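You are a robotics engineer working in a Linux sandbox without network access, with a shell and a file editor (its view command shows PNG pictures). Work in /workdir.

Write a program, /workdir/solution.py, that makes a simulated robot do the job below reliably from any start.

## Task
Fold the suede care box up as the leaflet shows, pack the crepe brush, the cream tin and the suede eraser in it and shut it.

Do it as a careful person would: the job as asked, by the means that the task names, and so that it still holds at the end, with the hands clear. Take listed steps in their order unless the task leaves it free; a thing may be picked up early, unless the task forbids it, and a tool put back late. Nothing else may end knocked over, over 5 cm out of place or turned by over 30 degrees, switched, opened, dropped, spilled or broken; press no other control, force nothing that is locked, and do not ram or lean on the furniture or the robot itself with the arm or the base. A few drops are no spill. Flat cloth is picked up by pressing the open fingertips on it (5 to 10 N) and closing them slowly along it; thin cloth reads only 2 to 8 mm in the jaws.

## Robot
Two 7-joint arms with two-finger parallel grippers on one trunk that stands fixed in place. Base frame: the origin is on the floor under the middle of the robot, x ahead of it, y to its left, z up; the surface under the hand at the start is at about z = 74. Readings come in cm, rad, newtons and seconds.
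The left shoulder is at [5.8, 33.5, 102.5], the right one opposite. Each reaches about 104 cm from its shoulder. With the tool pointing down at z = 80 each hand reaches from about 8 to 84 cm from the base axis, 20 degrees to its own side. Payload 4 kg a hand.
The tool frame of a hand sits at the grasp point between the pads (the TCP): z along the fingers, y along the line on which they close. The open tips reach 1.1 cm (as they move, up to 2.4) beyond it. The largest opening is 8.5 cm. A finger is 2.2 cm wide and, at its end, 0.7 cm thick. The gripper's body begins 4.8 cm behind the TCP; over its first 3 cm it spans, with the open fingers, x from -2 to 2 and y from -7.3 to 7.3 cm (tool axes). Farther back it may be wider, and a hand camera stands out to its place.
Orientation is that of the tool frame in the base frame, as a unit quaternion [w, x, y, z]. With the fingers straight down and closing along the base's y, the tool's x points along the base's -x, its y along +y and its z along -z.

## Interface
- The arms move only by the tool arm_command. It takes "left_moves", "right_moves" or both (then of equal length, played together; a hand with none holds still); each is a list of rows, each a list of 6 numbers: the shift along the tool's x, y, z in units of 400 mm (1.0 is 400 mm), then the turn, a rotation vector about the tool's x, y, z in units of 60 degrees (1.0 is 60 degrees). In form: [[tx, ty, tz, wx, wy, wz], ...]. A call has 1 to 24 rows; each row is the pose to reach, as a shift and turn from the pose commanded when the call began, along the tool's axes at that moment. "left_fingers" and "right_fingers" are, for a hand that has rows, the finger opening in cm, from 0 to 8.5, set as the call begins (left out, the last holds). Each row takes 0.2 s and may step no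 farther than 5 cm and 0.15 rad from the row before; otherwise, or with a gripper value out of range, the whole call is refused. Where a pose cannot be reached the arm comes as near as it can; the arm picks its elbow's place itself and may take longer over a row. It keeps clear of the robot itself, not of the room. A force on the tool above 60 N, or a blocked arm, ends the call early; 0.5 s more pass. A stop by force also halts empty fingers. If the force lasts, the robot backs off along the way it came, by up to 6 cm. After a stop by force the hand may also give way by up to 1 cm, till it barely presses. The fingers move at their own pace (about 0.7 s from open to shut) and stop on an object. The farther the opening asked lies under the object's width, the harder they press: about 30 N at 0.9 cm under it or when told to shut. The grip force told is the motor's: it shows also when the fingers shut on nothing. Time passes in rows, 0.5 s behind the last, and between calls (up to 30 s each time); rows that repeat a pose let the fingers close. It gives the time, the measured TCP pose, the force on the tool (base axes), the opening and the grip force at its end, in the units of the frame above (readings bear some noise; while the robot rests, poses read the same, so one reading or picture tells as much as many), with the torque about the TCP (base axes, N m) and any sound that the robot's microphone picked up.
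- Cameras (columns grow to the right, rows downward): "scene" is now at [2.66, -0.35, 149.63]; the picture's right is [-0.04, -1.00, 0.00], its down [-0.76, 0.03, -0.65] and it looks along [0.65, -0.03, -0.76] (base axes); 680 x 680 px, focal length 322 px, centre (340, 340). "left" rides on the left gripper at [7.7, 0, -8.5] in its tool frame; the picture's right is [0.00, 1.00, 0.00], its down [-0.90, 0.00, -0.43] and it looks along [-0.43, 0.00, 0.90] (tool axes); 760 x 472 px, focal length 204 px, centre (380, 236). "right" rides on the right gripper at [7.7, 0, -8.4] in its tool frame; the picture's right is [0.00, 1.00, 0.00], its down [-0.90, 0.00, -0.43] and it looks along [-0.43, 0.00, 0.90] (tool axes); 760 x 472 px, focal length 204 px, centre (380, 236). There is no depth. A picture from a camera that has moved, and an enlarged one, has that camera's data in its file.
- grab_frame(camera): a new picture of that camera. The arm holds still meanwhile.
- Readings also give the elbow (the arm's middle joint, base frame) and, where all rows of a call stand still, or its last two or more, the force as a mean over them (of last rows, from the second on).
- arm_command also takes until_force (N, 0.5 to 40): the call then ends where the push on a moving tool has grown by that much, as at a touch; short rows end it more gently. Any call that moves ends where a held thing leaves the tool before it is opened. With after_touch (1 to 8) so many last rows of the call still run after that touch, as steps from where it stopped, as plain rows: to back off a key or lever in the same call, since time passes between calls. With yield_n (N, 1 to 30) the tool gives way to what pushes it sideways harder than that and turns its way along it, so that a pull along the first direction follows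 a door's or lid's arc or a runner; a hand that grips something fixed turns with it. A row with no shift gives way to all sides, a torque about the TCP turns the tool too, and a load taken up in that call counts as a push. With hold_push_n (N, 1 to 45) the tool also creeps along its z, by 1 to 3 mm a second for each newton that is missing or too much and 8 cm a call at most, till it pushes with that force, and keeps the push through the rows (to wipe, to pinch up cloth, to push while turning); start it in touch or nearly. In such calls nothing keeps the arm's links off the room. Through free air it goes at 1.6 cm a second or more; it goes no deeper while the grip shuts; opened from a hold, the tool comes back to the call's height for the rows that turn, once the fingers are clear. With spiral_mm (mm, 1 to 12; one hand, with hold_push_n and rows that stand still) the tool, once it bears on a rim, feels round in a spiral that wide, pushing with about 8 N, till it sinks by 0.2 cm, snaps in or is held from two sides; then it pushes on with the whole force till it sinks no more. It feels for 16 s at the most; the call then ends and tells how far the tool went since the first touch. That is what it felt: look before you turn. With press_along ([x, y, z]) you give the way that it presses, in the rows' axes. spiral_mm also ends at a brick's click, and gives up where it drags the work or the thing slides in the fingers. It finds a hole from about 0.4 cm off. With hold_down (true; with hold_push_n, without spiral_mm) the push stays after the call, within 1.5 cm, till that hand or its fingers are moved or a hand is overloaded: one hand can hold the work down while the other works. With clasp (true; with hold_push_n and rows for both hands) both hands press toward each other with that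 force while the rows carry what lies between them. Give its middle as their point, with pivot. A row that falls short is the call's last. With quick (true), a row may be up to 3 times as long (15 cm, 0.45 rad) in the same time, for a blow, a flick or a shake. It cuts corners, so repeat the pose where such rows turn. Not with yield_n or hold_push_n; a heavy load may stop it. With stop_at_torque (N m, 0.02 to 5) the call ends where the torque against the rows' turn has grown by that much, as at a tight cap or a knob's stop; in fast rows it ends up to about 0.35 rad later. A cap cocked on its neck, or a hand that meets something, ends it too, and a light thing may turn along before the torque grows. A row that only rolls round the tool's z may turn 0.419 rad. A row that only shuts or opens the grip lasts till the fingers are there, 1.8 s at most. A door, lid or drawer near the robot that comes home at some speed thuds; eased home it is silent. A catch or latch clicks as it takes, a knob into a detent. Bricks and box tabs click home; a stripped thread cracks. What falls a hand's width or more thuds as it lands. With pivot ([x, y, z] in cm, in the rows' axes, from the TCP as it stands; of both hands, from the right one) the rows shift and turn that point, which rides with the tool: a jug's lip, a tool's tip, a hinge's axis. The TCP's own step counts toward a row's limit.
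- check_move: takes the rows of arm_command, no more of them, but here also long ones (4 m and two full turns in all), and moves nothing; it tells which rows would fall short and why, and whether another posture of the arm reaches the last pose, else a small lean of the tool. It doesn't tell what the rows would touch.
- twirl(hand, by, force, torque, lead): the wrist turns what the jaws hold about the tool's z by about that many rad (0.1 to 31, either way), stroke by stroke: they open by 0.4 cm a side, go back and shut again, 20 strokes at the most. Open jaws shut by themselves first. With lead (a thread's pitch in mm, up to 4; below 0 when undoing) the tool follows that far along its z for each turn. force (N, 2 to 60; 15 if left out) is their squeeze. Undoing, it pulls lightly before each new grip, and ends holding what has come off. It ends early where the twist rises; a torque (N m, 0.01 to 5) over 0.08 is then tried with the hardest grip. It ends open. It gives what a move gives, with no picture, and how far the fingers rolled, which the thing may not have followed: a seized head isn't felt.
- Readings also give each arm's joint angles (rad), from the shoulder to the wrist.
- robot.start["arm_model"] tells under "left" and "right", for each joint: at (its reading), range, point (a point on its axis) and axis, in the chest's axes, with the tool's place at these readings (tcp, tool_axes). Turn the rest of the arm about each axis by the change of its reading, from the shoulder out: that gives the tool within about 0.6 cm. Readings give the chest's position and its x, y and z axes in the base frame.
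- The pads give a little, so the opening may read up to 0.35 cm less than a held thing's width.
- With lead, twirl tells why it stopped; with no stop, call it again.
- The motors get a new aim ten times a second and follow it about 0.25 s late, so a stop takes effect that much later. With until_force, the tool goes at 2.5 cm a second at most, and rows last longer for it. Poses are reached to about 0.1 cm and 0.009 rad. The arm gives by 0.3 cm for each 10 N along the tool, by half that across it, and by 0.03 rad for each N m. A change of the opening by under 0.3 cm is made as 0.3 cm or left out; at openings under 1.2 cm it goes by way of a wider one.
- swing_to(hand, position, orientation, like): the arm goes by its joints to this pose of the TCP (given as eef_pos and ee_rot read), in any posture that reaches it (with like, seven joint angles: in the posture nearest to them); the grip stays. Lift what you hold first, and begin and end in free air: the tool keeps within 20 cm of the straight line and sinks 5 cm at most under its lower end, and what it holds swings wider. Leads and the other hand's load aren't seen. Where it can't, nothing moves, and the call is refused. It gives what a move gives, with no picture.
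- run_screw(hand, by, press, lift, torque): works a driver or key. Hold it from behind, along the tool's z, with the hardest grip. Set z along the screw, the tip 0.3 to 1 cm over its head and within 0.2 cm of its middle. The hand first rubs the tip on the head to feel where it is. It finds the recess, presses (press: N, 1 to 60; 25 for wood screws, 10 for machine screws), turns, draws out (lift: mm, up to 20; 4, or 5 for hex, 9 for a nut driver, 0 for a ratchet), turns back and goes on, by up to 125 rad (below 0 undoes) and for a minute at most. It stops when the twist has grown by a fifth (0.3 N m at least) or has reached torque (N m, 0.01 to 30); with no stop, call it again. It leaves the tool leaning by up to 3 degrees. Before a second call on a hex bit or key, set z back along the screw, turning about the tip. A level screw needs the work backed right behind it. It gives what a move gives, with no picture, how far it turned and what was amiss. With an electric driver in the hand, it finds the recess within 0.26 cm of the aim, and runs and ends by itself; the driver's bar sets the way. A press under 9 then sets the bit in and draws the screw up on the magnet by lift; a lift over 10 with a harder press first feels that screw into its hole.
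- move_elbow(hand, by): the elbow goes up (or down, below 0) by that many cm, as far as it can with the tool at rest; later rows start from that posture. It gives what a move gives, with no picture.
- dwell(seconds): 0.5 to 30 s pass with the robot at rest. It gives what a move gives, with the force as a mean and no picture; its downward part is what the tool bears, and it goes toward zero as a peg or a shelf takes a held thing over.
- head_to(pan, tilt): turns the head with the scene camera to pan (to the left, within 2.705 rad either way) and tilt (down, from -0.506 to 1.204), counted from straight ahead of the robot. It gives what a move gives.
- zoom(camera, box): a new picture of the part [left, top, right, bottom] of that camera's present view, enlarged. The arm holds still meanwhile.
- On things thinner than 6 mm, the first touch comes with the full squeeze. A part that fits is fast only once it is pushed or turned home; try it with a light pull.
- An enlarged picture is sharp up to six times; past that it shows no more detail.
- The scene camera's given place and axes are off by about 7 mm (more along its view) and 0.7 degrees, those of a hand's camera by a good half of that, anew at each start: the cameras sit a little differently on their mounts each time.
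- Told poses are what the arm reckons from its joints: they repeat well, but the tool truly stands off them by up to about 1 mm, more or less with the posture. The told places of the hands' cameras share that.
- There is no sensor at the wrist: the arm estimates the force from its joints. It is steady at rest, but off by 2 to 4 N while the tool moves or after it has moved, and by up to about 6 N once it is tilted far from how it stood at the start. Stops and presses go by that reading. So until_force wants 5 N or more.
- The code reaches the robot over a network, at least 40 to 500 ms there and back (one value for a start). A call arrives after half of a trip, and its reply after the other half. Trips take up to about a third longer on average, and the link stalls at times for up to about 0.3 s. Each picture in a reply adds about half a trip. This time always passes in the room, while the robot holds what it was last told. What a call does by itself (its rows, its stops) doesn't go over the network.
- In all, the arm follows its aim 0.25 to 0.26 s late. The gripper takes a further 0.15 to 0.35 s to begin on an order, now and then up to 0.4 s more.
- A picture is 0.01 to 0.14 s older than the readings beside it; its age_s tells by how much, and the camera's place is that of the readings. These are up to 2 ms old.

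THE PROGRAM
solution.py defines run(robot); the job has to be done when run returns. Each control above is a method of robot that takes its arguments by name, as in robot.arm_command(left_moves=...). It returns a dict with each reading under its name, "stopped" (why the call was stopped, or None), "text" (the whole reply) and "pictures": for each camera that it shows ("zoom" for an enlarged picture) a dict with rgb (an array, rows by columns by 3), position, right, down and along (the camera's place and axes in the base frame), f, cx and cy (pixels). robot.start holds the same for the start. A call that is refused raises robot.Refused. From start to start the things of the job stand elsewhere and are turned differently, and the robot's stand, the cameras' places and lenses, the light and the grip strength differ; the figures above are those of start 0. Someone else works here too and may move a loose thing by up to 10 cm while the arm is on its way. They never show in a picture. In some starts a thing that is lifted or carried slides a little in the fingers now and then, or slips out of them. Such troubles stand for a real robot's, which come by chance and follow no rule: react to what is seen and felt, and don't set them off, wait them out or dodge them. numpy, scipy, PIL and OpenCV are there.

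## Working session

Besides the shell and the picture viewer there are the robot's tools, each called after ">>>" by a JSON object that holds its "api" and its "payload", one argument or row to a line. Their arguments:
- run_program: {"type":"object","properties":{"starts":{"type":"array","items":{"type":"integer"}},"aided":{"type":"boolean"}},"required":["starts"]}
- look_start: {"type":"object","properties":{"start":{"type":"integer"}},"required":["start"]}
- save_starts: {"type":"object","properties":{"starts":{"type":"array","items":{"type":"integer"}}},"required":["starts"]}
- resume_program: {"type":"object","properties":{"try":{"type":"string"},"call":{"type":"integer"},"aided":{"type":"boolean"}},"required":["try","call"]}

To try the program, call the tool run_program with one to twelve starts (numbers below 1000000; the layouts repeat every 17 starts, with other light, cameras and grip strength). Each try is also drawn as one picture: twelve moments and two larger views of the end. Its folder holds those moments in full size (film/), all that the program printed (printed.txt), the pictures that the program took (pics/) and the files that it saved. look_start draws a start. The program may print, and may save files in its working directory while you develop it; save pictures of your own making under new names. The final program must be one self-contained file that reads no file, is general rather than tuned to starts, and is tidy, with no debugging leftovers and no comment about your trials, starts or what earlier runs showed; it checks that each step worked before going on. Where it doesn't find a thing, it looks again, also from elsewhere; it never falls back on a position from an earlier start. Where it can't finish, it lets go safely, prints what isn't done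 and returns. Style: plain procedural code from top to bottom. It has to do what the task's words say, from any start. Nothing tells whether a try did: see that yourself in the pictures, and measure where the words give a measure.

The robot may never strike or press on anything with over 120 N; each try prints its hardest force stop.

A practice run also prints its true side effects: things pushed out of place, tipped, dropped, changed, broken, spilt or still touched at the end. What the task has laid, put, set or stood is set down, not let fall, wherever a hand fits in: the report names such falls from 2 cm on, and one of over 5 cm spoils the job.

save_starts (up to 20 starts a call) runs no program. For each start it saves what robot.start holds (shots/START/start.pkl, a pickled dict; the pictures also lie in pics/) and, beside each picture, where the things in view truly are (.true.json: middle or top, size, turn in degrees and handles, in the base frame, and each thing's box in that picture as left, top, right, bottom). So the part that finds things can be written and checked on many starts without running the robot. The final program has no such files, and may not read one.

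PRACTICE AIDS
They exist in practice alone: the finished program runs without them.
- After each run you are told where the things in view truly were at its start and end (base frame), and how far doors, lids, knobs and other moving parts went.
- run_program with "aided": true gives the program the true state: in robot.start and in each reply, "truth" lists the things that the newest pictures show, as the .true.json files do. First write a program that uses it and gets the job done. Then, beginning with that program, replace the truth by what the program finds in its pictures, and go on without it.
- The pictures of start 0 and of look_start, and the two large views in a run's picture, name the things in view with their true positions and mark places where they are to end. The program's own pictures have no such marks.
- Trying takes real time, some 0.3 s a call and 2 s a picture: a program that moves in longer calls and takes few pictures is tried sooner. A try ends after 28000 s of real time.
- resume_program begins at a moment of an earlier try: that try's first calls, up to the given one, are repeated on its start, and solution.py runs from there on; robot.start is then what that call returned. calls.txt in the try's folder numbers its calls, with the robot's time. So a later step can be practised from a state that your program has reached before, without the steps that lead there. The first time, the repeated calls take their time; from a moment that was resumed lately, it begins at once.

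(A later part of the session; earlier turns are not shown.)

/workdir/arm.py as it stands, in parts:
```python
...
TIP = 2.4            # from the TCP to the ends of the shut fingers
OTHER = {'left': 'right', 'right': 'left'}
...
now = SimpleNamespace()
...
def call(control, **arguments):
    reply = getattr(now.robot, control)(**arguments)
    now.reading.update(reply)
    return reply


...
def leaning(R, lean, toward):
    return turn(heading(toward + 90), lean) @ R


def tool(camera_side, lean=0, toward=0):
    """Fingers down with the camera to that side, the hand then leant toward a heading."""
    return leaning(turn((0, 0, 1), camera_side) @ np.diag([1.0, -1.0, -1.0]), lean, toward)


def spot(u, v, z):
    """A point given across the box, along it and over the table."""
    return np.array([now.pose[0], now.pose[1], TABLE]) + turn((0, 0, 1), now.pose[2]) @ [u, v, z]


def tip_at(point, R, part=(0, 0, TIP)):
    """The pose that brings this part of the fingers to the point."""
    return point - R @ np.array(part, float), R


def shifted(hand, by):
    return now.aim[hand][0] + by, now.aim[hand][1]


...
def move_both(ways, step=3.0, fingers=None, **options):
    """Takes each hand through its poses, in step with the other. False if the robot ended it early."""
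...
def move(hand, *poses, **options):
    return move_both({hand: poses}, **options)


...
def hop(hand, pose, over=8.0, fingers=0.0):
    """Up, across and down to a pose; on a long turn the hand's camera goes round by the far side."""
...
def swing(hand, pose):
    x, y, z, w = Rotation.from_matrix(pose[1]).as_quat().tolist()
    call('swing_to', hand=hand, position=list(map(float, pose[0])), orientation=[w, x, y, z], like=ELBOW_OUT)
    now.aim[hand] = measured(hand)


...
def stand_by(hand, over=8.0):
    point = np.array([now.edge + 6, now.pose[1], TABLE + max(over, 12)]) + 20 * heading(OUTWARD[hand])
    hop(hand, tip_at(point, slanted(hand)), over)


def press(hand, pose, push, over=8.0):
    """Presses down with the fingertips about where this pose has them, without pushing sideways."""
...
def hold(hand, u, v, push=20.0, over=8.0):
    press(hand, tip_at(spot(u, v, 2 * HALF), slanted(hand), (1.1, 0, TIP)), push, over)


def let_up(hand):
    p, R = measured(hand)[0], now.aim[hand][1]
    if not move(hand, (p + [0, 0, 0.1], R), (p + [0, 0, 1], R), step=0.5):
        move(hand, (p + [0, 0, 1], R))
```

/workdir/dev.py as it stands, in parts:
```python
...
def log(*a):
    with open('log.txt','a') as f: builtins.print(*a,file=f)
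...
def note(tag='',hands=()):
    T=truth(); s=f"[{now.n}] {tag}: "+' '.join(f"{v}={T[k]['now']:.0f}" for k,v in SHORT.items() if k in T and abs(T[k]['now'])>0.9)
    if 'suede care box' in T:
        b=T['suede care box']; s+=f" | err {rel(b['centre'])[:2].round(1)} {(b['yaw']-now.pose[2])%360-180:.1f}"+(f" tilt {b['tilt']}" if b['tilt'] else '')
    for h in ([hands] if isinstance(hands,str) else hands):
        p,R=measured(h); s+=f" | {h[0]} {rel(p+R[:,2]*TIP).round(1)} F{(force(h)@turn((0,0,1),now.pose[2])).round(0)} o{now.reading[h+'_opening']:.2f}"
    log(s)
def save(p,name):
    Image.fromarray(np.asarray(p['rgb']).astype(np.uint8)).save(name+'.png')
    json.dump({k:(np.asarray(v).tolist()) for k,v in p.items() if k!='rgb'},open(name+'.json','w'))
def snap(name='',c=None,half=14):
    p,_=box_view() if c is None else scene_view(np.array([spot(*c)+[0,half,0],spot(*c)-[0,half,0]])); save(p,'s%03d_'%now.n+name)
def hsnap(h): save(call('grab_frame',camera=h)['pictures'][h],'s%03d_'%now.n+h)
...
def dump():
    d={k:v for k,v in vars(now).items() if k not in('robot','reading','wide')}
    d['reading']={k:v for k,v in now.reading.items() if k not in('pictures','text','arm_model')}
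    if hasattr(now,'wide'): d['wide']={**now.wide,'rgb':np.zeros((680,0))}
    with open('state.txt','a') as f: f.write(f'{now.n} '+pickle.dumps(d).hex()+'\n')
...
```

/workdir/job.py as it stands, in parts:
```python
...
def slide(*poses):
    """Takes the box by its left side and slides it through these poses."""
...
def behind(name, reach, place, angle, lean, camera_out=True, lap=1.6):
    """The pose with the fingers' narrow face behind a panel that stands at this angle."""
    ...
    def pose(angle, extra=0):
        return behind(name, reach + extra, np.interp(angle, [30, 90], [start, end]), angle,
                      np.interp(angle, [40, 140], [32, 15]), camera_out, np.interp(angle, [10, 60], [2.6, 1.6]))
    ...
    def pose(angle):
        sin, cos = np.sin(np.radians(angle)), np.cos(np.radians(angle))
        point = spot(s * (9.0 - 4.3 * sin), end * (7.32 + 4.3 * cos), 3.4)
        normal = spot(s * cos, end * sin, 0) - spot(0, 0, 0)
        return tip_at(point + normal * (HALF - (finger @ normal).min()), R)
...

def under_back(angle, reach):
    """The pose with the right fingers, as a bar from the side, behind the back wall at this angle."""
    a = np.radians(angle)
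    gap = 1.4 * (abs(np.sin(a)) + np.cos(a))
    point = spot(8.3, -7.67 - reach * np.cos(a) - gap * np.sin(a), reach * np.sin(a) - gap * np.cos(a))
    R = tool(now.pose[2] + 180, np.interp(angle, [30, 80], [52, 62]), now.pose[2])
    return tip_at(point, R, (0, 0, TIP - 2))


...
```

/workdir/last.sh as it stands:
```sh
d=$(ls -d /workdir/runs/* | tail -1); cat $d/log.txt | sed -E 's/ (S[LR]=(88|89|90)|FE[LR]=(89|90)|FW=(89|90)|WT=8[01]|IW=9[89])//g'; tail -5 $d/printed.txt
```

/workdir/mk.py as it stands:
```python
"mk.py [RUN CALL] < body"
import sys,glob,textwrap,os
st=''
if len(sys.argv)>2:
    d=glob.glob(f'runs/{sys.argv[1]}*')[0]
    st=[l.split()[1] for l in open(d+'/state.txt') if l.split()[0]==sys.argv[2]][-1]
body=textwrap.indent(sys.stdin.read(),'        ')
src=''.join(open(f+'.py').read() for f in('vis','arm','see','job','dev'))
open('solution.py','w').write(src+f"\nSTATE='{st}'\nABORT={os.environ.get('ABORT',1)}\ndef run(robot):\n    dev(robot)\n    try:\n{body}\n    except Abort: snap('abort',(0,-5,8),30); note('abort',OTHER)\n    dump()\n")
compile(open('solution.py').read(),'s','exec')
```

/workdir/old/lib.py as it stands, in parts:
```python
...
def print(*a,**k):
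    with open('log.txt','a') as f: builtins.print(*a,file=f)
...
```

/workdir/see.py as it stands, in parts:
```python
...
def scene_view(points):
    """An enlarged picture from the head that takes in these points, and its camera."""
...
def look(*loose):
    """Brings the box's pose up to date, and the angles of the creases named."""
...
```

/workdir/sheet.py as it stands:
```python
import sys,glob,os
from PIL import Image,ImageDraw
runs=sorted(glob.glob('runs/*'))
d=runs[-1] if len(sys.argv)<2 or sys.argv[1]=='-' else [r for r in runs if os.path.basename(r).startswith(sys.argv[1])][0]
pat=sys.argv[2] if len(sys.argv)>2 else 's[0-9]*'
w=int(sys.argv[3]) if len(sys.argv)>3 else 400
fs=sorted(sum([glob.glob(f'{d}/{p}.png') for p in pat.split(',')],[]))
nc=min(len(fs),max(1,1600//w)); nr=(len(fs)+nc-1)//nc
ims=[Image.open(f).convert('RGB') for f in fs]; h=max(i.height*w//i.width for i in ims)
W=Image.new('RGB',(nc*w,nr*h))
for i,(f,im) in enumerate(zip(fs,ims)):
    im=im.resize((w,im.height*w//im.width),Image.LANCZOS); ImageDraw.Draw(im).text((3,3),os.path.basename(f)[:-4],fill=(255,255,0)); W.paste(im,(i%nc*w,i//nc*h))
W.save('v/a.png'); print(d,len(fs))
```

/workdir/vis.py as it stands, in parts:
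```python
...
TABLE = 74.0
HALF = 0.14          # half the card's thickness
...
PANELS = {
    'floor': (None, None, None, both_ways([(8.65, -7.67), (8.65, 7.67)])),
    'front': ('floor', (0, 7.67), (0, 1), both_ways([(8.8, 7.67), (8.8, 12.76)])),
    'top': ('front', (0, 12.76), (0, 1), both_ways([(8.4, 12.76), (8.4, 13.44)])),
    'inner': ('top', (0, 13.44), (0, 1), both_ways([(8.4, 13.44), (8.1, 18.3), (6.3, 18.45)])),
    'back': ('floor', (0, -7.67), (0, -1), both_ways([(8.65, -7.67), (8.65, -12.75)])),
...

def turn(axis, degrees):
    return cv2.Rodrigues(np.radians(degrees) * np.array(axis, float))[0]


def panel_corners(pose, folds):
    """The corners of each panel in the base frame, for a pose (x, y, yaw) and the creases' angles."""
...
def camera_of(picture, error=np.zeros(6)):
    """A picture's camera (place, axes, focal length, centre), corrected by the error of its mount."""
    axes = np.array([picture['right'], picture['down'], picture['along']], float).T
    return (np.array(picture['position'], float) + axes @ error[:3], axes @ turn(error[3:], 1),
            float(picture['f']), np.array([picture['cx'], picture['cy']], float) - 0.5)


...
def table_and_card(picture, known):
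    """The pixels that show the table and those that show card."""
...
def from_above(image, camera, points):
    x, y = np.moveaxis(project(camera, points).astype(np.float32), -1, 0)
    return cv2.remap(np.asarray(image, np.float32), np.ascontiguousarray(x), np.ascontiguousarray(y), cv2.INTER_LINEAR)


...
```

>>> {"api": "resume_program", "payload": {
  "try": "032_start2",
  "call": 194,
  "aided": true
}}

```text
start 2: the program ran to its end; ended at 765 s after 40 calls; force stops 0; side effects: none; picture: runs/033_start2/film.png
truly, at the start (base frame, cm): suede care box middle [63.0, -13.6, 74.1], turned -178.0 degrees; crepe brush middle [66.3, 24.7, 75.3], turned -1.0 degrees; suede care box inside top [63.0, -13.8, 74.3], turned -178.0 degrees; cream tin middle [63.1, 11.5, 75.1], turned 102.0 degrees; suede eraser middle [53.3, 9.9, 74.9], turned 9.0 degrees; suede care box right back ear middle [52.1, -24.1, 74.1], turned to 0.0 degrees (shut 90.0, open 0.0); suede care box right side middle [51.8, -14.0, 74.1], turned to -0.0 degrees (shut 90.0, open 0.0); suede care box right lid wing middle [53.4, -34.2, 74.1], turned to 0.0 degrees (shut 90.0, open 0.0); suede care box back wall middle [63.3, -23.9, 74.1], turned to -0.0 degrees (shut 90.0, open 0.0); suede care box right front ear middle [51.5, -3.7, 74.1], turned to -0.0 degrees (shut 90.0, open 0.0); suede care box lid middle [63.6, -33.6, 74.1], turned to 0.0 degrees (shut 90.0, open 0.0); suede care box front wall middle [62.7, -3.4, 74.1], turned to -0.0 degrees (shut 90.0, open 0.0); suede care box wall top middle [62.6, -0.5, 74.1], turned to -0.0 degrees (shut 90.0, open 0.0); suede care box left back ear middle [74.5, -23.5, 74.1], turned to 0.0 degrees (shut 90.0,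 open 0.0); suede care box lid flap middle [63.8, -42.8, 74.1], turned to 0.0 degrees (shut 90.0, open 0.0); suede care box left side middle [74.2, -13.3, 74.1], turned to -0.0 degrees (shut 90.0, open 0.0)
truly, at the end (base frame, cm): suede care box middle [55.0, -15.0, 74.1], turned 90.0 degrees; crepe brush middle [66.3, 24.7, 75.3], turned -1.0 degrees; suede care box inside top [54.8, -15.0, 74.3], turned 90.0 degrees; cream tin middle [63.1, 11.5, 75.1], turned 102.0 degrees; suede eraser middle [53.3, 9.9, 74.9], turned 9.0 degrees; suede care box left lid wing middle [39.5, -23.5, 84.2], turned to 84.6 degrees (shut 90.0, open 0.0); suede care box left back ear middle [47.7, -20.9, 76.8], turned to 90.6 degrees (shut 90.0, open 0.0); suede care box back wall middle [45.5, -15.1, 75.9], turned to 43.0 degrees (shut 90.0, open 0.0); suede care box lid middle [38.4, -15.1, 82.5], turned to 0.1 degrees (shut 90.0, open 0.0); suede care box left side middle [55.0, -23.7, 76.7], turned to 88.7 degrees (shut 90.0, open 0.0); suede care box lid flap middle [34.4, -15.1, 89.1], turned to 84.1 degrees (shut 90.0, open 0.0); suede care box right back ear middle [47.7, -9.2, 76.7], turned to 89.6 degrees (shut 90.0, open 0.0); suede care box right lid wing middle [39.4, -6.8, 84.2], turned to 86.6 degrees (shut 90.0, open 0.0); suede care box right side middle [55.0, -6.3, 76.7], turned to 89.3 degrees (shut 90.0, open 0.0); suede care box left front ear middle [62.4, -20.8, 76.8], turned to 89.6 degrees (shut 90.0, open 0.0); suede care box right front ear middle [62.3, -9.2, 76.7], turned to 89.6 degrees (shut 90.0, open 0.0)
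truly, parts that move: suede care box right back ear turns from 90 (shut) to 0 (open) degrees: 0 at the start, 0 to 150.5 on the way, 89.6 at the end; suede care box right side turns from 90 (shut) to 0 (open) degrees: -0 at the start, -0 to 89.4 on the way, 89.3 at the end; suede care box right lid wing turns from 90 (shut) to 0 (open) degrees: 0 at the start, 0 to 86.6 on the way, 86.6 at the end; suede care box back wall turns from 90 (shut) to 0 (open) degrees: -0 at the start, -0.5 to 90.2 on the way, 43 at the end; suede care box right front ear turns from 90 (shut) to 0 (open) degrees: -0 at the start, -0 to 89.6 on the way, 89.6 at the end; suede care box lid turns from 90 (shut) to 0 (open) degrees: 0 at the start, -0.7 to 5.1 on the way, 0.1 at the end; suede care box front wall turns from 90 (shut) to 0 (open) degrees: -0 at the start, -0 to 89.5 on the way, 89.5 at the end; suede care box wall top turns from 90 (shut) to 0 (open) degrees: -0 at the start, -0 to 80.7 on the way, 80.7 at the end
```

```bash
cd /workdir && sh last.sh; python3 sheet.py - 's[0-9]*' 400
```

```text
[199] ear: BEL=66 BER=79 WR=85 | err [-0.1  0.1] -0.0 | l [-1.   0.1  0.8] F[ 1.  1. 17.] o0.00 | r [ 11.7 -11.    3.5] F[1. 1. 1.] o0.00
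[200] ear: BEL=66 BER=116 WR=85 | err [-0.1  0.1] -0.0 | l [-1.   0.1  0.8] F[ 2.  1. 17.] o0.00 | r [ 4.3 -6.9  3.5] F[1. 1. 1.] o0.00
[201] ear: BEL=66 BER=152 WR=85 | err [-0.1  0.1] -0.0 | l [-1.   0.1  0.8] F[ 1.  1. 17.] o0.00 | r [ 5.2 -4.4  3.5] F[2. 0. 0.] o0.00
[202] ear: BEL=66 BER=152 WR=85 | err [-0.1  0.1] -0.0 | l [-1.   0.1  0.8] F[ 1.  1. 17.] o0.00 | r [ 5.2 -4.4  3.5] F[ 2.  1. -0.] o0.00
[207] look [ 54.81 -15.14 -89.98] 424/424 : BEL=66 BER=91 WL=87 WR=85 | err [-0.1  0.1] -0.0
[212] ear: BEL=66 BER=91 WL=87 | err [-0.1  0.1] -0.0 | l [-11.7 -10.9   3.3] F[ 0. -0. -1.] o0.00 | r [ 1.  -0.   0.8] F[ 1. -1. 20.] o0.00
[213] ear: BEL=116 BER=91 WL=87 | err [-0.1  0.1] -0.0 | l [-4.3 -6.8  3.3] F[ 1.  0. -0.] o0.00 | r [ 1.  -0.   0.8] F[ 0. -0. 20.] o0.00
[214] ear: BEL=150 BER=91 WL=87 | err [-0.1  0.1] -0.0 | l [-5.2 -4.4  3.3] F[ 4.  1. -1.] o0.00 | r [ 1.  -0.   0.8] F[ 1. -0. 20.] o0.00
[215] ear: BEL=150 BER=91 WL=87 | err [-0.   0.1] -0.0 | l [-5.2 -4.4  3.3] F[ 4.  1. -1.] o0.00 | r [ 1.  -0.   0.8] F[ 1. -0. 20.] o0.00
[220] look [ 54.8  -15.07 -89.84] 400/400 : BEL=90 BER=91 WL=87 WR=85 | err [ 0. -0.] -0.2
[226] 30: BEL=90 BER=91 BW=23 Lid=5 WR=85 | err [0.  0.1] -0.2 | r [  6.8 -14.9   0.7] F[ 4. -0. -2.] o0.00
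[227] 60: BEL=90 BER=91 BW=52 WR=85 | err [-0.1  0.2] -0.2 | r [  6.7 -12.    2.5] F[ 5. -1. -0.] o0.00
[228] 93: BEL=90 BER=91 BW=90 WR=85 | err [-0.1  0.2] -0.2 | r [ 6.5 -8.9  3.4] F[ 3. -1. -1.] o0.00
[231] back: BEL=90 BER=91 BW=43 Flap=84 WR=85 | err [-0.1  0.2] -0.2
[234] look [ 54.96 -15.11 -89.76] 434/443 back=46 lid=-5: BEL=90 BER=91 BW=43 Flap=84 WL=87 WR=85 | err [-0.1  0. ] -0.2
runs/033_start2 4
```

```bash
cd /workdir && cp job.py old/job_sidebar.py && python3 - <<'E'
s=open('job.py').read()
s=s[:s.index('def under_back')]
s+='''def behind_lid(angle, extra=0.0):
    return behind('back', 19.5 + extra, np.interp(angle, [10, 35], [-6, 0]), angle, 35, lap=2.4)


def raise_back():
    hold('left', 0, 0, 15)
    hop('right', behind_lid(-2, 3))
    for a in (20, 45, 70, 95):
        move('right', *map(behind_lid, np.linspace(a - 22, a + 2, 4)), step=1.5)
        note(f'back {a}', 'right')  # DEV
    call('dwell', seconds=30)
    move('right', *map(behind_lid, (80, 60, 40)), behind_lid(38, 3), step=2)
    note('back')  # DEV
    now.folds.update(back=43.0, lid=0.0)


def on_lid(angle, reach):
    """The pose with the right fingertips' edge on the lid, which stands this far from shut."""
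    a = np.radians(angle)
    lean = np.interp(angle, [40, 90], [0, 35])
    point = spot(0, -7.67 + reach * np.cos(a) - HALF * np.sin(a), 5.22 + reach * np.sin(a) + HALF * np.cos(a))
    return tip_at(point, tool(now.pose[2] - 90, lean, now.pose[2] - 90), (-1.1, 0, TIP))


def before_front(v, z):
    R = leaning(tool(now.pose[2] + 90, 25, now.pose[2] + 90), 15, now.pose[2] + 180)
    return tip_at(spot(0, v, z), R, (-1.1, 0, TIP))


def shut():
    hop('left', before_front(8.0, 2.5))
    hop('right', behind_lid(38, 3), 0)
    move('right', *map(behind_lid, np.linspace(40, 90, 6)), step=1.5)
    note('up', OTHER)  # DEV
    for angle, reach in ((75, 11.5), (60, 11), (45, 10), (35, 9), (24, 8)):
        move('right', on_lid(angle, reach), step=1)
        note(f'lid {angle}', OTHER)  # DEV
'''
open('job.py','w').write(s)
E
python3 mk.py 033 220 <<'E'
slide([now.edge+13.5,-15,-25]); look(); raise_back(); let_up('left'); stand_by('left'); look('back','lid'); shut(); snap('lid',(0,0,5)); hsnap('left')
E
```

```text
(no output)
```

>>> {"api": "resume_program", "payload": {
  "try": "033_start2",
  "call": 220,
  "aided": true
}}

```text
start 2: the program ran to its end; ended at 813 s after 34 calls; force stops 0; side effects: care box front is still touched; care box lid is still touched; picture: runs/034_start2/film.png
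truly, at the start (base frame, cm): suede care box middle [63.0, -13.6, 74.1], turned -178.0 degrees; crepe brush middle [66.3, 24.7, 75.3], turned -1.0 degrees; suede care box inside top [63.0, -13.8, 74.3], turned -178.0 degrees; cream tin middle [63.1, 11.5, 75.1], turned 102.0 degrees; suede eraser middle [53.3, 9.9, 74.9], turned 9.0 degrees; suede care box right back ear middle [52.1, -24.1, 74.1], turned to 0.0 degrees (shut 90.0, open 0.0); suede care box right side middle [51.8, -14.0, 74.1], turned to -0.0 degrees (shut 90.0, open 0.0); suede care box right lid wing middle [53.4, -34.2, 74.1], turned to 0.0 degrees (shut 90.0, open 0.0); suede care box back wall middle [63.3, -23.9, 74.1], turned to -0.0 degrees (shut 90.0, open 0.0); suede care box right front ear middle [51.5, -3.7, 74.1], turned to -0.0 degrees (shut 90.0, open 0.0); suede care box lid middle [63.6, -33.6, 74.1], turned to 0.0 degrees (shut 90.0, open 0.0); suede care box front wall middle [62.7, -3.4, 74.1], turned to -0.0 degrees (shut 90.0, open 0.0); suede care box wall top middle [62.6, -0.5, 74.1], turned to -0.0 degrees (shut 90.0, open 0.0); suede care box left back ear middle [74.5, -23.5, 74.1], turned to 0.0 degrees (shut 90.0, open 0.0); suede care box lid flap middle [63.8, -42.8, 74.1], turned to 0.0 degrees (shut 90.0, open 0.0); suede care box left side middle [74.2, -13.3, 74.1], turned to -0.0 degrees (shut 90.0, open 0.0)
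truly, at the end (base frame, cm): suede care box middle [56.7, -14.9, 74.1], turned 154.0 degrees; crepe brush middle [66.3, 24.7, 75.3], turned -1.0 degrees; cream tin middle [63.1, 11.5, 75.1], turned 102.0 degrees; suede eraser middle [53.3, 9.9, 74.9], turned 9.0 degrees; suede care box front wall middle [60.0, -8.0, 76.7], turned to 89.5 degrees (shut 90.0, open 0.0); suede care box wall top middle [59.9, -8.3, 79.3], turned to 80.7 degrees (shut 90.0, open 0.0); suede care box lid middle [56.2, -15.9, 82.3], turned to 64.8 degrees (shut 90.0, open 0.0); suede care box inner wall middle [59.7, -8.6, 76.8], turned to 98.4 degrees (shut 90.0, open 0.0); suede care box right front ear middle [54.7, -5.8, 76.7], turned to 89.6 degrees (shut 90.0, open 0.0); suede care box lid flap middle [59.5, -9.1, 83.4], turned to 84.0 degrees (shut 90.0, open 0.0); suede care box left lid wing middle [64.1, -18.5, 80.6], turned to 87.0 degrees (shut 90.0, open 0.0); suede care box right lid wing middle [49.2, -11.3, 80.6], turned to 87.6 degrees (shut 90.0, open 0.0); suede care box back wall middle [53.3, -21.8, 76.7], turned to 90.5 degrees (shut 90.0, open 0.0); suede care box right back ear middle [48.2, -18.9, 76.7], turned to 90.1 degrees (shut 90.0, open 0.0); suede care box left side middle [64.5, -18.7, 76.7], turned to 88.7 degrees (shut 90.0, open 0.0); suede care box right side middle [48.9, -11.1, 76.7], turned to 89.5 degrees (shut 90.0, open 0.0)
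truly, parts that move: suede care box right back ear turns from 90 (shut) to 0 (open) degrees: 0 at the start, 0 to 150.5 on the way, 90.1 at the end; suede care box right side turns from 90 (shut) to 0 (open) degrees: -0 at the start, -0 to 89.5 on the way, 89.5 at the end; suede care box right lid wing turns from 90 (shut) to 0 (open) degrees: 0 at the start, 0 to 87.6 on the way, 87.6 at the end; suede care box back wall turns from 90 (shut) to 0 (open) degrees: -0 at the start, -0.4 to 90.5 on the way, 90.5 at the end; suede care box right front ear turns from 90 (shut) to 0 (open) degrees: -0 at the start, -0 to 89.6 on the way, 89.6 at the end; suede care box lid turns from 90 (shut) to 0 (open) degrees: 0 at the start, -0.7 to 64.8 on the way, 64.8 at the end; suede care box front wall turns from 90 (shut) to 0 (open) degrees: -0 at the start, -0 to 89.5 on the way, 89.5 at the end; suede care box wall top turns from 90 (shut) to 0 (open) degrees: -0 at the start, -0 to 80.7 on the way, 80.7 at the end
```

```bash
cd /workdir && sh last.sh; python3 sheet.py - 's[0-9]*' 400
```

```text
[224] gripped: BEL=90 BER=91 WL=87 | err [ 0. -0.] -0.2
[230] look [ 56.68 -15.05 -24.8 ] 322/396 : BEL=90 BER=90 Flap=84 WL=86 WR=85 | err [0.1 0.1] -0.2
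[236] back 20: BEL=90 BER=90 BW=13 Lid=11 Flap=84 WL=86 | err [0.1 0. ] -0.2 | r [ -3.1 -25.3   4.9] F[ 3. -2.  1.] o0.00
[237] back 45: BEL=90 BER=90 BW=38 Lid=13 Flap=84 WL=86 | err [0.1 0. ] -0.2 | r [  0.  -20.6  11.8] F[ 2. -0. -0.] o0.00
[238] back 70: BEL=90 BER=90 BW=64 Lid=12 Flap=84 WL=86 | err [0.1 0. ] -0.2 | r [ -0.  -14.   15.9] F[ 3. -2.  2.] o0.00
[239] back 95: BEL=90 BER=90 BW=90 Lid=10 Flap=84 WL=86 | err [0.1 0. ] -0.2 | r [-0.  -6.7 16.6] F[ 3. -0. -1.] o0.00
[241] back: BEL=90 BER=90 BW=44 Flap=84 WR=85 | err [0.1 0. ] -0.2
[244] look [ 56.7  -15.09 -25.15] 416/452 back=43 lid=2: BEL=90 BER=90 BW=44 Flap=84 WL=86 WR=85 | err [0.1 0. ] 0.1
[247] up: BEL=90 BW=85 Lid=5 Flap=84 WL=86 WR=85 | err [0.1 0.2] 0.1 | l [0.2 9.  2. ] F[-0.  1. -1.] o0.00 | r [ 0.1 -8.7 16.7] F[ 2. -2.  1.] o0.00
[248] lid 75: BEL=90 BW=90 Lid=13 Flap=84 WL=86 WR=85 | err [0.1 0.3] 0.1 | l [0.2 9.  2. ] F[ 0.  1. -1.] o0.00 | r [ 0.  -5.8 16. ] F[ 1. -2.  1.] o0.00
[249] lid 60: BER=90 BW=90 Lid=28 Flap=84 WL=86 WR=85 | err [0.  0.2] -0.9 | l [0.2 9.  2. ] F[ 1.  1. -2.] o0.00 | r [-0.1 -3.4 14.6] F[ 2. -3.  3.] o0.00
[250] lid 45: BER=90 BW=90 Lid=43 Flap=84 WL=86 WR=85 | err [-0.1  0.2] -0.9 | l [0.2 9.  2. ] F[ 0.  1. -1.] o0.00 | r [-0.  -1.8 12.3] F[ 3. -1.  2.] o0.00
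[251] lid 35: BEL=90 BER=90 BW=90 Lid=53 Flap=84 WL=87 WR=87 | err [-0.1  0.2] -0.9 | l [0.2 9.  2. ] F[ 1.  0. -1.] o0.00 | r [-0.1 -1.5 10.6] F[ 2. -1.  3.] o0.00
[252] lid 24: BEL=90 BER=90 BW=90 Lid=65 Flap=84 WL=88 WR=87 | err [-0.1  0.2] -0.9 | l [0.2 9.  2. ] F[ 1. -0. -1.] o0.00 | r [-0.  -1.5  8.6] F[ 1. -1.  4.] o0.00
runs/034_start2 4
```

View /workdir/v/a.png

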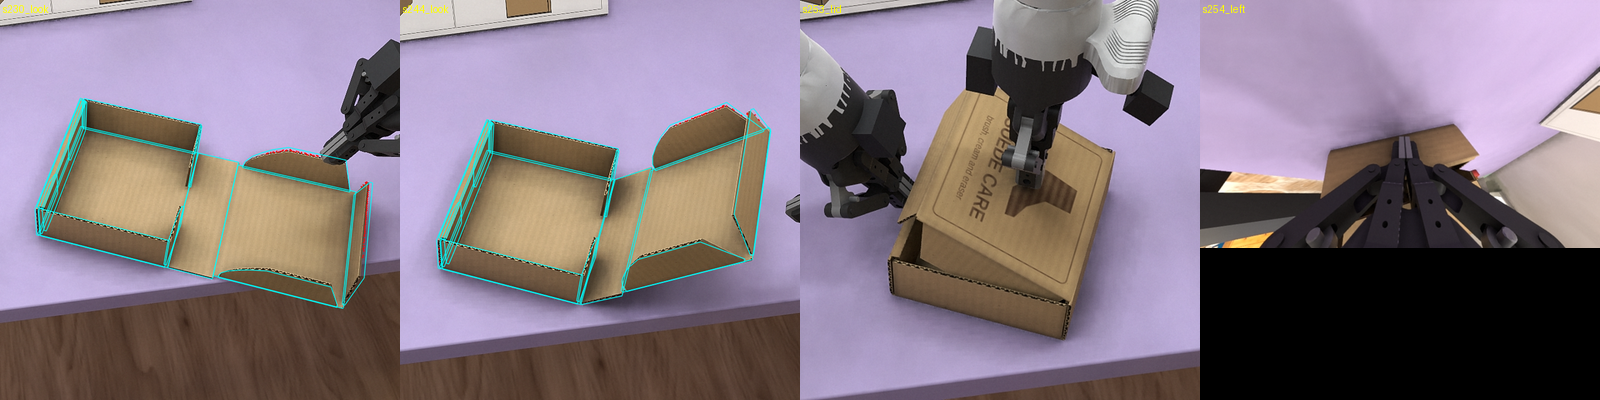

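```bash
cd /workdir && python3 mk.py 034 252 <<'E'
move('right',on_lid(20,8)); move('left',before_front(8.8,3),before_front(8.8,7.8),step=1.5); note('ready',OTHER)
move('left',before_front(6.3,7.8),step=.6); note('pushed',OTHER)
move_both({'left':[before_front(6.5,6.4)],'right':[on_lid(11,8)]},step=.4); note('in',OTHER); snap('in',(0,0,5))
move('left',before_front(12,8)); stand_by('left')
move('right',on_lid(5,8.5),on_lid(-2,8.5),step=.4); note('down','right')
let_up('right'); move('right',shifted('right',[0,0,5])); note('free'); call('dwell',seconds=5); note('free')
press('right',tip_at(spot(0,4.6,5.36),tool(now.pose[2]-90)),12,9); note('pressed','right')
call('dwell',seconds=30); let_up('right'); stand_by('right'); note('free'); call('dwell',seconds=30); note('later'); snap('end',(0,0,4),12)
E
```

```text
(no output)
```

>>> {"api": "resume_program", "payload": {
  "try": "034_start2",
  "call": 252,
  "aided": true
}}

```text
start 2: the program ran to its end; ended at 902 s after 19 calls; force stops 0; side effects: none; picture: runs/035_start2/film.png
truly, at the start (base frame, cm): suede care box middle [63.0, -13.6, 74.1], turned -178.0 degrees; crepe brush middle [66.3, 24.7, 75.3], turned -1.0 degrees; suede care box inside top [63.0, -13.8, 74.3], turned -178.0 degrees; cream tin middle [63.1, 11.5, 75.1], turned 102.0 degrees; suede eraser middle [53.3, 9.9, 74.9], turned 9.0 degrees; suede care box right back ear middle [52.1, -24.1, 74.1], turned to 0.0 degrees (shut 90.0, open 0.0); suede care box right side middle [51.8, -14.0, 74.1], turned to -0.0 degrees (shut 90.0, open 0.0); suede care box right lid wing middle [53.4, -34.2, 74.1], turned to 0.0 degrees (shut 90.0, open 0.0); suede care box back wall middle [63.3, -23.9, 74.1], turned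 to -0.0 degrees (shut 90.0, open 0.0); suede care box right front ear middle [51.5, -3.7, 74.1], turned to -0.0 degrees (shut 90.0, open 0.0); suede care box lid middle [63.6, -33.6, 74.1], turned to 0.0 degrees (shut 90.0, open 0.0); suede care box front wall middle [62.7, -3.4, 74.1], turned to -0.0 degrees (shut 90.0, open 0.0); suede care box wall top middle [62.6, -0.5, 74.1], turned to -0.0 degrees (shut 90.0, open 0.0); suede care box left back ear middle [74.5, -23.5, 74.1], turned to 0.0 degrees (shut 90.0, open 0.0); suede care box lid flap middle [63.8, -42.8, 74.1], turned to 0.0 degrees (shut 90.0, open 0.0); suede care box left side middle [74.2, -13.3, 74.1], turned to -0.0 degrees (shut 90.0, open 0.0)
truly, at the end (base frame, cm): suede care box middle [56.8, -14.5, 74.2], turned 154.0 degrees; cream tin middle [63.1, 11.5, 75.1], turned 102.0 degrees; suede eraser middle [53.3, 9.9, 74.9], turned 9.0 degrees; suede care box right front ear middle [54.8, -5.4, 76.7], turned to 89.6 degrees (shut 90.0, open 0.0); suede care box back wall middle [53.5, -21.5, 76.7], turned to 87.7 degrees (shut 90.0, open 0.0); suede care box wall top middle [60.0, -7.8, 79.3], turned to 80.6 degrees (shut 90.0, open 0.0); suede care box right side middle [49.0, -10.7, 76.7], turned to 89.7 degrees (shut 90.0, open 0.0); suede care box right lid wing middle [49.2, -11.3, 77.0], turned to 88.0 degrees (shut 90.0, open 0.0); suede care box front wall middle [60.2, -7.5, 76.7], turned to 89.5 degrees (shut 90.0, open 0.0); suede care box inner wall middle [59.9, -8.2, 76.8], turned to 98.4 degrees (shut 90.0, open 0.0); suede care box right back ear middle [48.4, -18.6, 76.7], turned to 89.5 degrees (shut 90.0, open 0.0); suede care box lid flap middle [59.7, -8.6, 76.5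], turned to 84.9 degrees (shut 90.0, open 0.0); suede care box lid middle [56.5, -15.1, 78.9], turned to 94.8 degrees (shut 90.0, open 0.0); suede care box left lid wing middle [64.1, -18.5, 77.0], turned to 88.0 degrees (shut 90.0, open 0.0); suede care box left side middle [64.6, -18.2, 76.7], turned to 89.7 degrees (shut 90.0, open 0.0)
truly, parts that move: suede care box right back ear turns from 90 (shut) to 0 (open) degrees: 0 at the start, 0 to 90.1 on the way, 89.5 at the end; suede care box right side turns from 90 (shut) to 0 (open) degrees: -0 at the start, -0 to 89.7 on the way, 89.7 at the end; suede care box right lid wing turns from 90 (shut) to 0 (open) degrees: 0 at the start, 0 to 88 on the way, 88 at the end; suede care box back wall turns from 90 (shut) to 0 (open) degrees: -0 at the start, -0.1 to 90.5 on the way, 87.7 at the end; suede care box right front ear turns from 90 (shut) to 0 (open) degrees: -0 at the start, -0 to 89.6 on the way, 89.6 at the end; suede care box lid turns from 90 (shut) to 0 (open) degrees: 0 at the start, -0.7 to 94.9 on the way, 94.8 at the end; suede care box front wall turns from 90 (shut) to 0 (open) degrees: -0 at the start, -0 to 89.5 on the way, 89.5 at the end; suede care box wall top turns from 90 (shut) to 0 (open) degrees: -0 at the start, -0 to 80.7 on the way, 80.6 at the end
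```

```bash
cd /workdir && sh last.sh; python3 sheet.py - 's[0-9]*' 500
```

```text
[254] ready: BEL=90 BER=90 BW=90 Lid=69 Flap=84 WL=88 WR=87 | err [-0.1  0.2] -0.9 | l [0.2 9.7 7.4] F[ 1. -2. -1.] o0.00 | r [-0.  -1.3  8.1] F[-0. -1.  2.] o0.00
[255] pushed: BEL=90 BER=90 BW=90 Lid=69 Flap=105 WL=88 WR=87 | err [-0.1  0.2] -0.9 | l [0.2 7.3 7.2] F[ 1.  0. -1.] o0.00 | r [-0.  -1.4  8.2] F[-1. -1.  3.] o0.00
[256] in: BEL=90 BER=90 BW=90 Lid=77 Flap=107 WL=88 WR=87 | err [-0.1  0.2] -0.9 | l [0.2 7.5 5.8] F[3. 2. 1.] o0.00 | r [-0.  -0.9  7.1] F[ 1. -3.  4.] o0.00
[260] down: BEL=90 BER=90 BW=90 Lid=91 Flap=89 WL=88 WR=88 | err [-0.1  0.7] -0.9 | r [-0.  -0.2  5.2] F[ 2. -1.  4.] o0.00
[262] free: BEL=89 BER=89 BW=87 Lid=88 Flap=91 WL=88 WR=88 | err [-0.1  0.7] -0.9
[263] free: BEL=89 BER=89 BW=87 Lid=88 Flap=91 WL=88 WR=88 | err [-0.1  0.7] -0.9
[266] pressed: BER=90 BW=88 Lid=95 Flap=85 WL=88 WR=88 | err [-0.1  0.6] -0.9 | r [-0.1  4.6  4.9] F[-1. -1. 10.] o0.00
[269] free: BEL=90 BER=90 BW=88 Lid=95 Flap=85 WL=88 WR=88 | err [-0.2  0.6] -0.9
[270] later: BEL=90 BER=90 BW=88 Lid=95 Flap=85 WL=88 WR=88 | err [-0.2  0.6] -0.9
runs/035_start2 2
```

```bash
cd /workdir && cat ortho.py | head -12; cat > off.py <<'E'
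import pickle,glob,json
from PIL import Image
for f in('vis','arm','see'): exec(open(f+'.py').read())
np.set_printoptions(suppress=True,precision=2,linewidth=200)
def load(f):
    p=json.load(open(f+'.json')); p['rgb']=np.array(Image.open(f+'.png').convert('RGB')); return p
def state(run,n):
    d=glob.glob(f'runs/{run}*')[0]
    st=[l.split()[1] for l in open(d+'/state.txt') if l.split()[0]==str(n)][-1]
    vars(now).update(pickle.loads(bytes.fromhex(st))); return d
def raw(run,n):
    p=load(state(run,n)+'/raw%03d'%n); return p,camera_of(p,now.scene_error)
def sheet(ims,w=400,nc=4):
    ims=[cv2.resize(i if i.ndim==3 else np.dstack([i]*3),(w,w*i.shape[0]//i.shape[1]),interpolation=cv2.INTER_AREA) for i in ims]
    h=max(i.shape[0] for i in ims); W=np.zeros((h*-(-len(ims)//nc),w*nc,3),np.uint8)
    for k,i in enumerate(ims): W[k//nc*h:k//nc*h+i.shape[0],k%nc*w:k%nc*w+w]=i
    Image.fromarray(W).save('v/a.png')
E
python3 - <<'E'
exec(open('off.py').read())
A=[];B=[]
for r,n in(('028',85),('031',161),('031',184),('034',244)):
    p,c=raw(r,n); t,k=table_and_card(p,now.hues); im=p['rgb'].copy(); im[k]=im[k]*.6+[0,100,0]; im[t]=im[t]*.6; A.append(im); print(im.shape,c[2])
    g=np.log(p['rgb'][...,1]+4.).astype(np.float32); B.append(np.clip(cv2.morphologyEx(g,cv2.MORPH_BLACKHAT,np.ones((7,7)))*400,0,255).astype(np.uint8))
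sheet(A+B)
E
```

```text
import numpy as np, json, cv2, glob
from PIL import Image
def load(n):
    d={k:np.array(v) for k,v in json.load(open(n+'.json')).items()}; d['rgb']=np.array(Image.open(n+'.png').convert('RGB')); return d
def proj(p,P):
    d=P-p['position']; z=d@p['along']
    return p['cx']+p['f']*(d@p['right'])/z, p['cy']+p['f']*(d@p['down'])/z
if __name__=='__main__':
    # hinge places, averaged over all layouts
    acc={}
    for s in range(17):
        T={}
(680, 680, 3) 1147.4
(680, 680, 3) 1560.0
(680, 680, 3) 1560.0
(680, 680, 3) 1445.9
```

View /workdir/v/a.png

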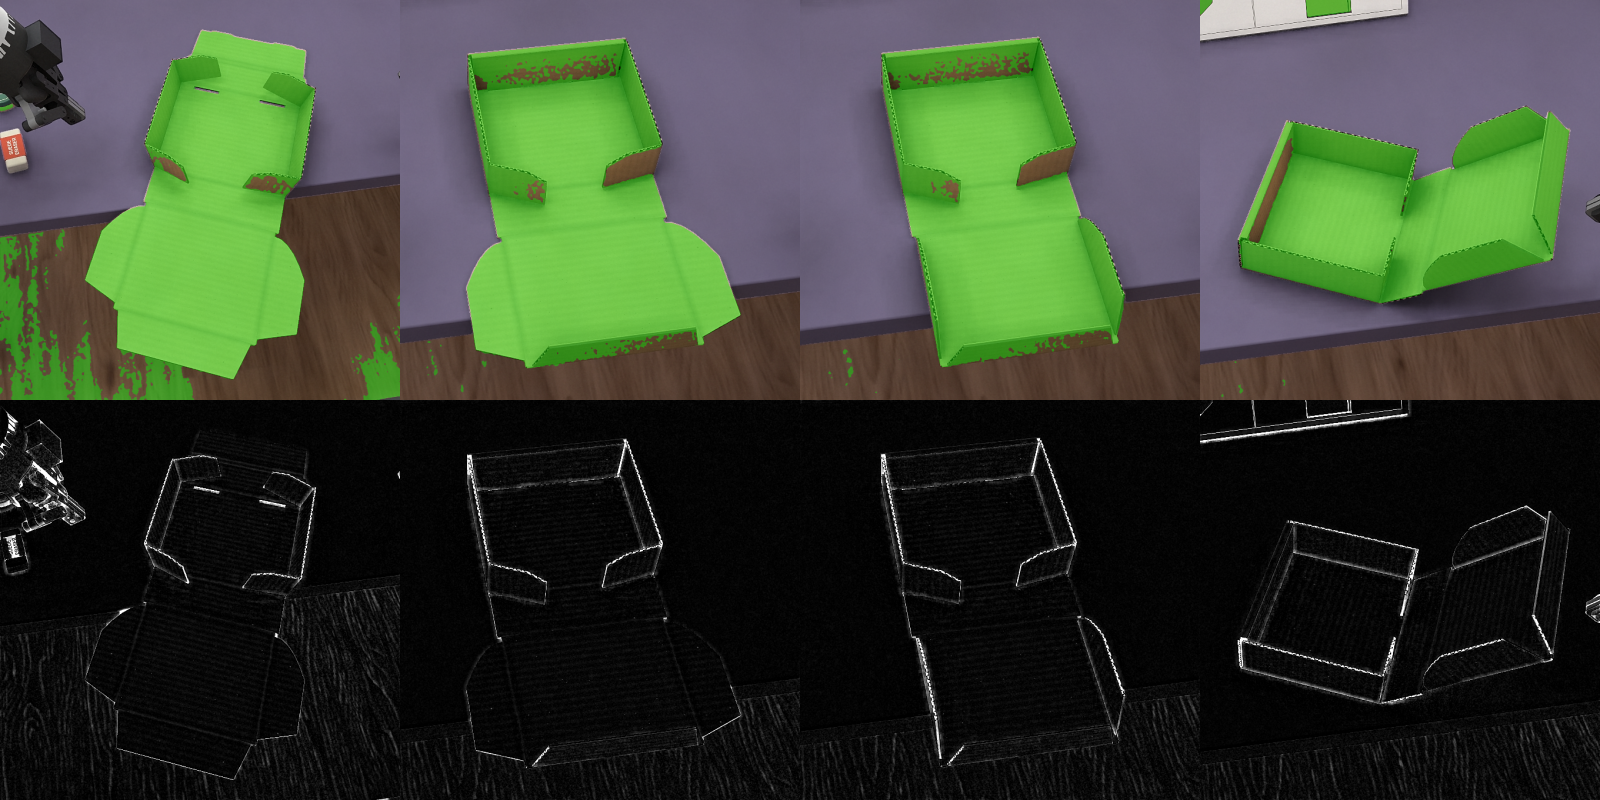

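```bash
cd /workdir && cat >> vis.py <<'E'


def cut_angle(picture, camera, pose, folds, name):
    """A crease's angle, told by the dark flutes in its panel's cut edge; 0 if no such edge stands up."""
    per_cm = camera[2] / np.linalg.norm(camera[0] - [pose[0], pose[1], TABLE])
    light = np.log(np.asarray(picture['rgb'], np.float32)[..., 1] + 4)
    flutes = cv2.morphologyEx(light, cv2.MORPH_BLACKHAT, np.ones([2 * round(0.2 * per_cm) + 1] * 2))
    flutes = cv2.GaussianBlur(np.minimum(flutes, 0.8), (0, 0), 0.12 * per_cm)
    angles, scores = np.arange(20, 116), []
    for angle in angles:
        ends = panel_corners(pose, {**folds, name: angle})[name].reshape(-1, 2, 3).mean(1)[CUT_EDGE[name.split()[-1]]]
        scores.append(np.sqrt(from_above(flutes, camera, np.linspace(*ends, 30)[None])).mean() ** 2)
    DBG.append((max(scores), np.median(flutes)))  # DEV
    return float(angles[np.argmax(scores)]) if max(scores) > np.median(flutes) + 0.08 else 0.0
E
python3 - <<'E'
s=open('vis.py').read()
s=s.replace("\n\ndef turn(axis","""
# Between which corners of its outline a kind of panel shows the card's flutes.
CUT_EDGE = {'side': [2, 3], 'ear': [1, 2], 'wing': [5, 6], 'flap': [2, 3]}
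DBG = []  # DEV


def turn(axis""",1)
open('vis.py','w').write(s)
exec(open('off.py').read())
for r,n in(('028',25),('028',37),('028',48),('028',85),('031',142),('031',161),('031',172),('031',184),('033',220),('034',244)):
    p,c=raw(r,n); out=[]
    for k in PANELS:
        if k.split()[-1] in CUT_EDGE:
            a=cut_angle(p,c,now.pose,now.folds,k); out.append('%s %d(%.2f)'%(''.join(w[0] for w in k.split()),a,DBG[-1][0]))
    print(r,n,' '.join(out),'%.3f'%DBG[-1][1])
E
```

```text
028 25 f 0(0.09) ls 0(0.06) lfe 0(0.05) lbe 0(0.05) lw 0(0.05) rs 0(0.02) rfe 0(0.01) rbe 0(0.01) rw 0(0.02) 0.015
028 37 f 0(0.09) ls 80(0.31) lfe 78(0.11) lbe 0(0.05) lw 0(0.05) rs 0(0.02) rfe 0(0.01) rbe 0(0.02) rw 0(0.02) 0.014
028 48 f 0(0.07) ls 82(0.34) lfe 0(0.05) lbe 0(0.09) lw 0(0.09) rs 0(0.07) rfe 0(0.03) rbe 0(0.07) rw 0(0.06) 0.014
028 85 f 34(0.12) ls 76(0.34) lfe 80(0.25) lbe 65(0.33) lw 0(0.08) rs 77(0.35) rfe 82(0.25) rbe 76(0.29) rw 0(0.08) 0.014
031 142 f 0(0.07) ls 89(0.41) lfe 97(0.11) lbe 64(0.27) lw 0(0.04) rs 89(0.37) rfe 97(0.10) rbe 76(0.31) rw 0(0.04) 0.015
031 161 f 84(0.32) ls 89(0.40) lfe 97(0.11) lbe 64(0.28) lw 0(0.03) rs 90(0.37) rfe 97(0.10) rbe 77(0.32) rw 0(0.05) 0.015
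031 172 f 79(0.25) ls 90(0.39) lfe 99(0.10) lbe 63(0.28) lw 88(0.42) rs 89(0.36) rfe 97(0.10) rbe 77(0.33) rw 0(0.06) 0.014
031 184 f 78(0.22) ls 90(0.40) lfe 100(0.11) lbe 63(0.28) lw 89(0.43) rs 89(0.36) rfe 96(0.10) rbe 77(0.33) rw 83(0.37) 0.014
033 220 f 82(0.36) ls 90(0.43) lfe 98(0.11) lbe 87(0.30) lw 87(0.40) rs 89(0.37) rfe 0(0.09) rbe 89(0.31) rw 86(0.36) 0.017
034 244 f 83(0.44) ls 89(0.33) lfe 115(0.12) lbe 87(0.42) lw 85(0.32) rs 90(0.29) rfe 115(0.12) rbe 89(0.49) rw 86(0.23) 0.015
```

```bash
cd /workdir && ls runs/025_start1/*.png; python3 mk.py 034 244 <<'E'
T={t['name']:t for t in call('grab_frame',camera='scene')['truth']}
swing('left',(np.array([34,52,100.]),tool(90)))
p,_=scene_view(np.array([[43,-15,74],[43,42,74],[95,42,74],[95,-15,74]])); save(p,'s000_items')
for k in('crepe brush','cream tin','suede eraser'):
    c=np.array(T[k]['centre']); c[2]=74+6
    hop('left',tip_at(c,tool(0 if k!='suede eraser' else 9)),10,fingers=8.5); hsnap('left')
json.dump(T,open('truth0.json','w'))
E
```

```text
runs/025_start1/film.png
runs/025_start1/s005_blank.png
runs/025_start1/s007_view.png
runs/025_start1/s009_view.png
runs/025_start1/s011_view.png
runs/025_start1/s017_dragged.png
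runs/025_start1/s024_dragged.png
runs/025_start1/wide.png
```

>>> {"api": "resume_program", "payload": {
  "try": "034_start2",
  "call": 244,
  "aided": true
}}

```text
start 2: the program crashed; ended at 800 s after 3 calls; force stops 0; side effects: none; picture: runs/036_start2/film.png
truly, at the start (base frame, cm): suede care box middle [63.0, -13.6, 74.1], turned -178.0 degrees; crepe brush middle [66.3, 24.7, 75.3], turned -1.0 degrees; suede care box inside top [63.0, -13.8, 74.3], turned -178.0 degrees; cream tin middle [63.1, 11.5, 75.1], turned 102.0 degrees; suede eraser middle [53.3, 9.9, 74.9], turned 9.0 degrees; suede care box right back ear middle [52.1, -24.1, 74.1], turned to 0.0 degrees (shut 90.0, open 0.0); suede care box right side middle [51.8, -14.0, 74.1], turned to -0.0 degrees (shut 90.0, open 0.0); suede care box right lid wing middle [53.4, -34.2, 74.1], turned to 0.0 degrees (shut 90.0, open 0.0); suede care box back wall middle [63.3, -23.9, 74.1], turned to -0.0 degrees (shut 90.0, open 0.0); suede care box right front ear middle [51.5, -3.7, 74.1], turned to -0.0 degrees (shut 90.0, open 0.0); suede care box lid middle [63.6, -33.6, 74.1], turned to 0.0 degrees (shut 90.0, open 0.0); suede care box front wall middle [62.7, -3.4, 74.1], turned to -0.0 degrees (shut 90.0, open 0.0); suede care box wall top middle [62.6, -0.5, 74.1], turned to -0.0 degrees (shut 90.0, open 0.0); suede care box left back ear middle [74.5, -23.5, 74.1], turned to 0.0 degrees (shut 90.0, open 0.0); suede care box lid flap middle [63.8, -42.8, 74.1], turned to 0.0 degrees (shut 90.0, open 0.0); suede care box left side middle [74.2, -13.3, 74.1], turned to -0.0 degrees (shut 90.0, open 0.0)
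truly, at the end (base frame, cm): suede care box middle [56.8, -15.1, 74.1], turned 155.0 degrees; crepe brush middle [66.3, 24.7, 75.3], turned -1.0 degrees; suede care box inside top [56.7, -15.2, 74.3], turned 155.0 degrees; cream tin middle [63.1, 11.5, 75.1], turned 102.0 degrees; suede eraser middle [53.3, 9.9, 74.9], turned 9.0 degrees; suede care box lid flap middle [48.2, -33.5, 89.3], turned to 84.0 degrees (shut 90.0, open 0.0); suede care box lid middle [49.8, -30.0, 82.6], turned to 0.4 degrees (shut 90.0, open 0.0); suede care box left lid wing middle [57.9, -32.5, 84.3], turned to 84.6 degrees (shut 90.0, open 0.0); suede care box right lid wing middle [42.7, -25.4, 84.3], turned to 86.5 degrees (shut 90.0, open 0.0); suede care box back wall middle [52.8, -23.7, 75.9], turned to 43.6 degrees (shut 90.0, open 0.0); suede care box left side middle [64.7, -18.7, 76.7], turned to 88.7 degrees (shut 90.0, open 0.0); suede care box right side middle [49.0, -11.4, 76.7], turned to 89.5 degrees (shut 90.0, open 0.0); suede care box wall top middle [59.9, -8.4, 79.3], turned to 80.7 degrees (shut 90.0, open 0.0); suede care box inner wall middle [59.8, -8.7, 76.8], turned to 98.4 degrees (shut 90.0, open 0.0); suede care box front wall middle [60.1, -8.1, 76.7], turned to 89.5 degrees (shut 90.0, open 0.0)
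truly, parts that move: suede care box right back ear turns from 90 (shut) to 0 (open) degrees: 0 at the start, 0 to 89.8 on the way, 89.6 at the end; suede care box right side turns from 90 (shut) to 0 (open) degrees: -0 at the start, -0 to 89.5 on the way, 89.5 at the end; suede care box right lid wing turns from 90 (shut) to 0 (open) degrees: 0 at the start, 0 to 86.6 on the way, 86.5 at the end; suede care box back wall turns from 90 (shut) to 0 (open) degrees: -0 at the start, -0.1 to 90.3 on the way, 43.6 at the end; suede care box right front ear turns from 90 (shut) to 0 (open) degrees: -0 at the start, -0 to -0 on the way, -0 at the end; suede care box lid turns from 90 (shut) to 0 (open) degrees: 0 at the start, -0.7 to 12.7 on the way, 0.4 at the end; suede care box front wall turns from 90 (shut) to 0 (open) degrees: -0 at the start, -0 to 89.5 on the way, 89.5 at the end; suede care box wall top turns from 90 (shut) to 0 (open) degrees: -0 at the start, -0 to 80.7 on the way, 80.7 at the end
Traceback (most recent call last):
  File "solution.py", line 671, in run
    c=np.array(T[k]['centre']); c[2]=74+6
               ~^^^
KeyError: 'crepe brush'
```

```bash
cd /workdir && sh last.sh; python3 sheet.py - 's[0-9]*' 700
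```

```text
  File "solution.py", line 671, in run
    c=np.array(T[k]['centre']); c[2]=74+6
               ~^^^
KeyError: 'crepe brush'
runs/036_start2 1cat: /workdir/runs/036_start2/log.txt: No such file or directory
```

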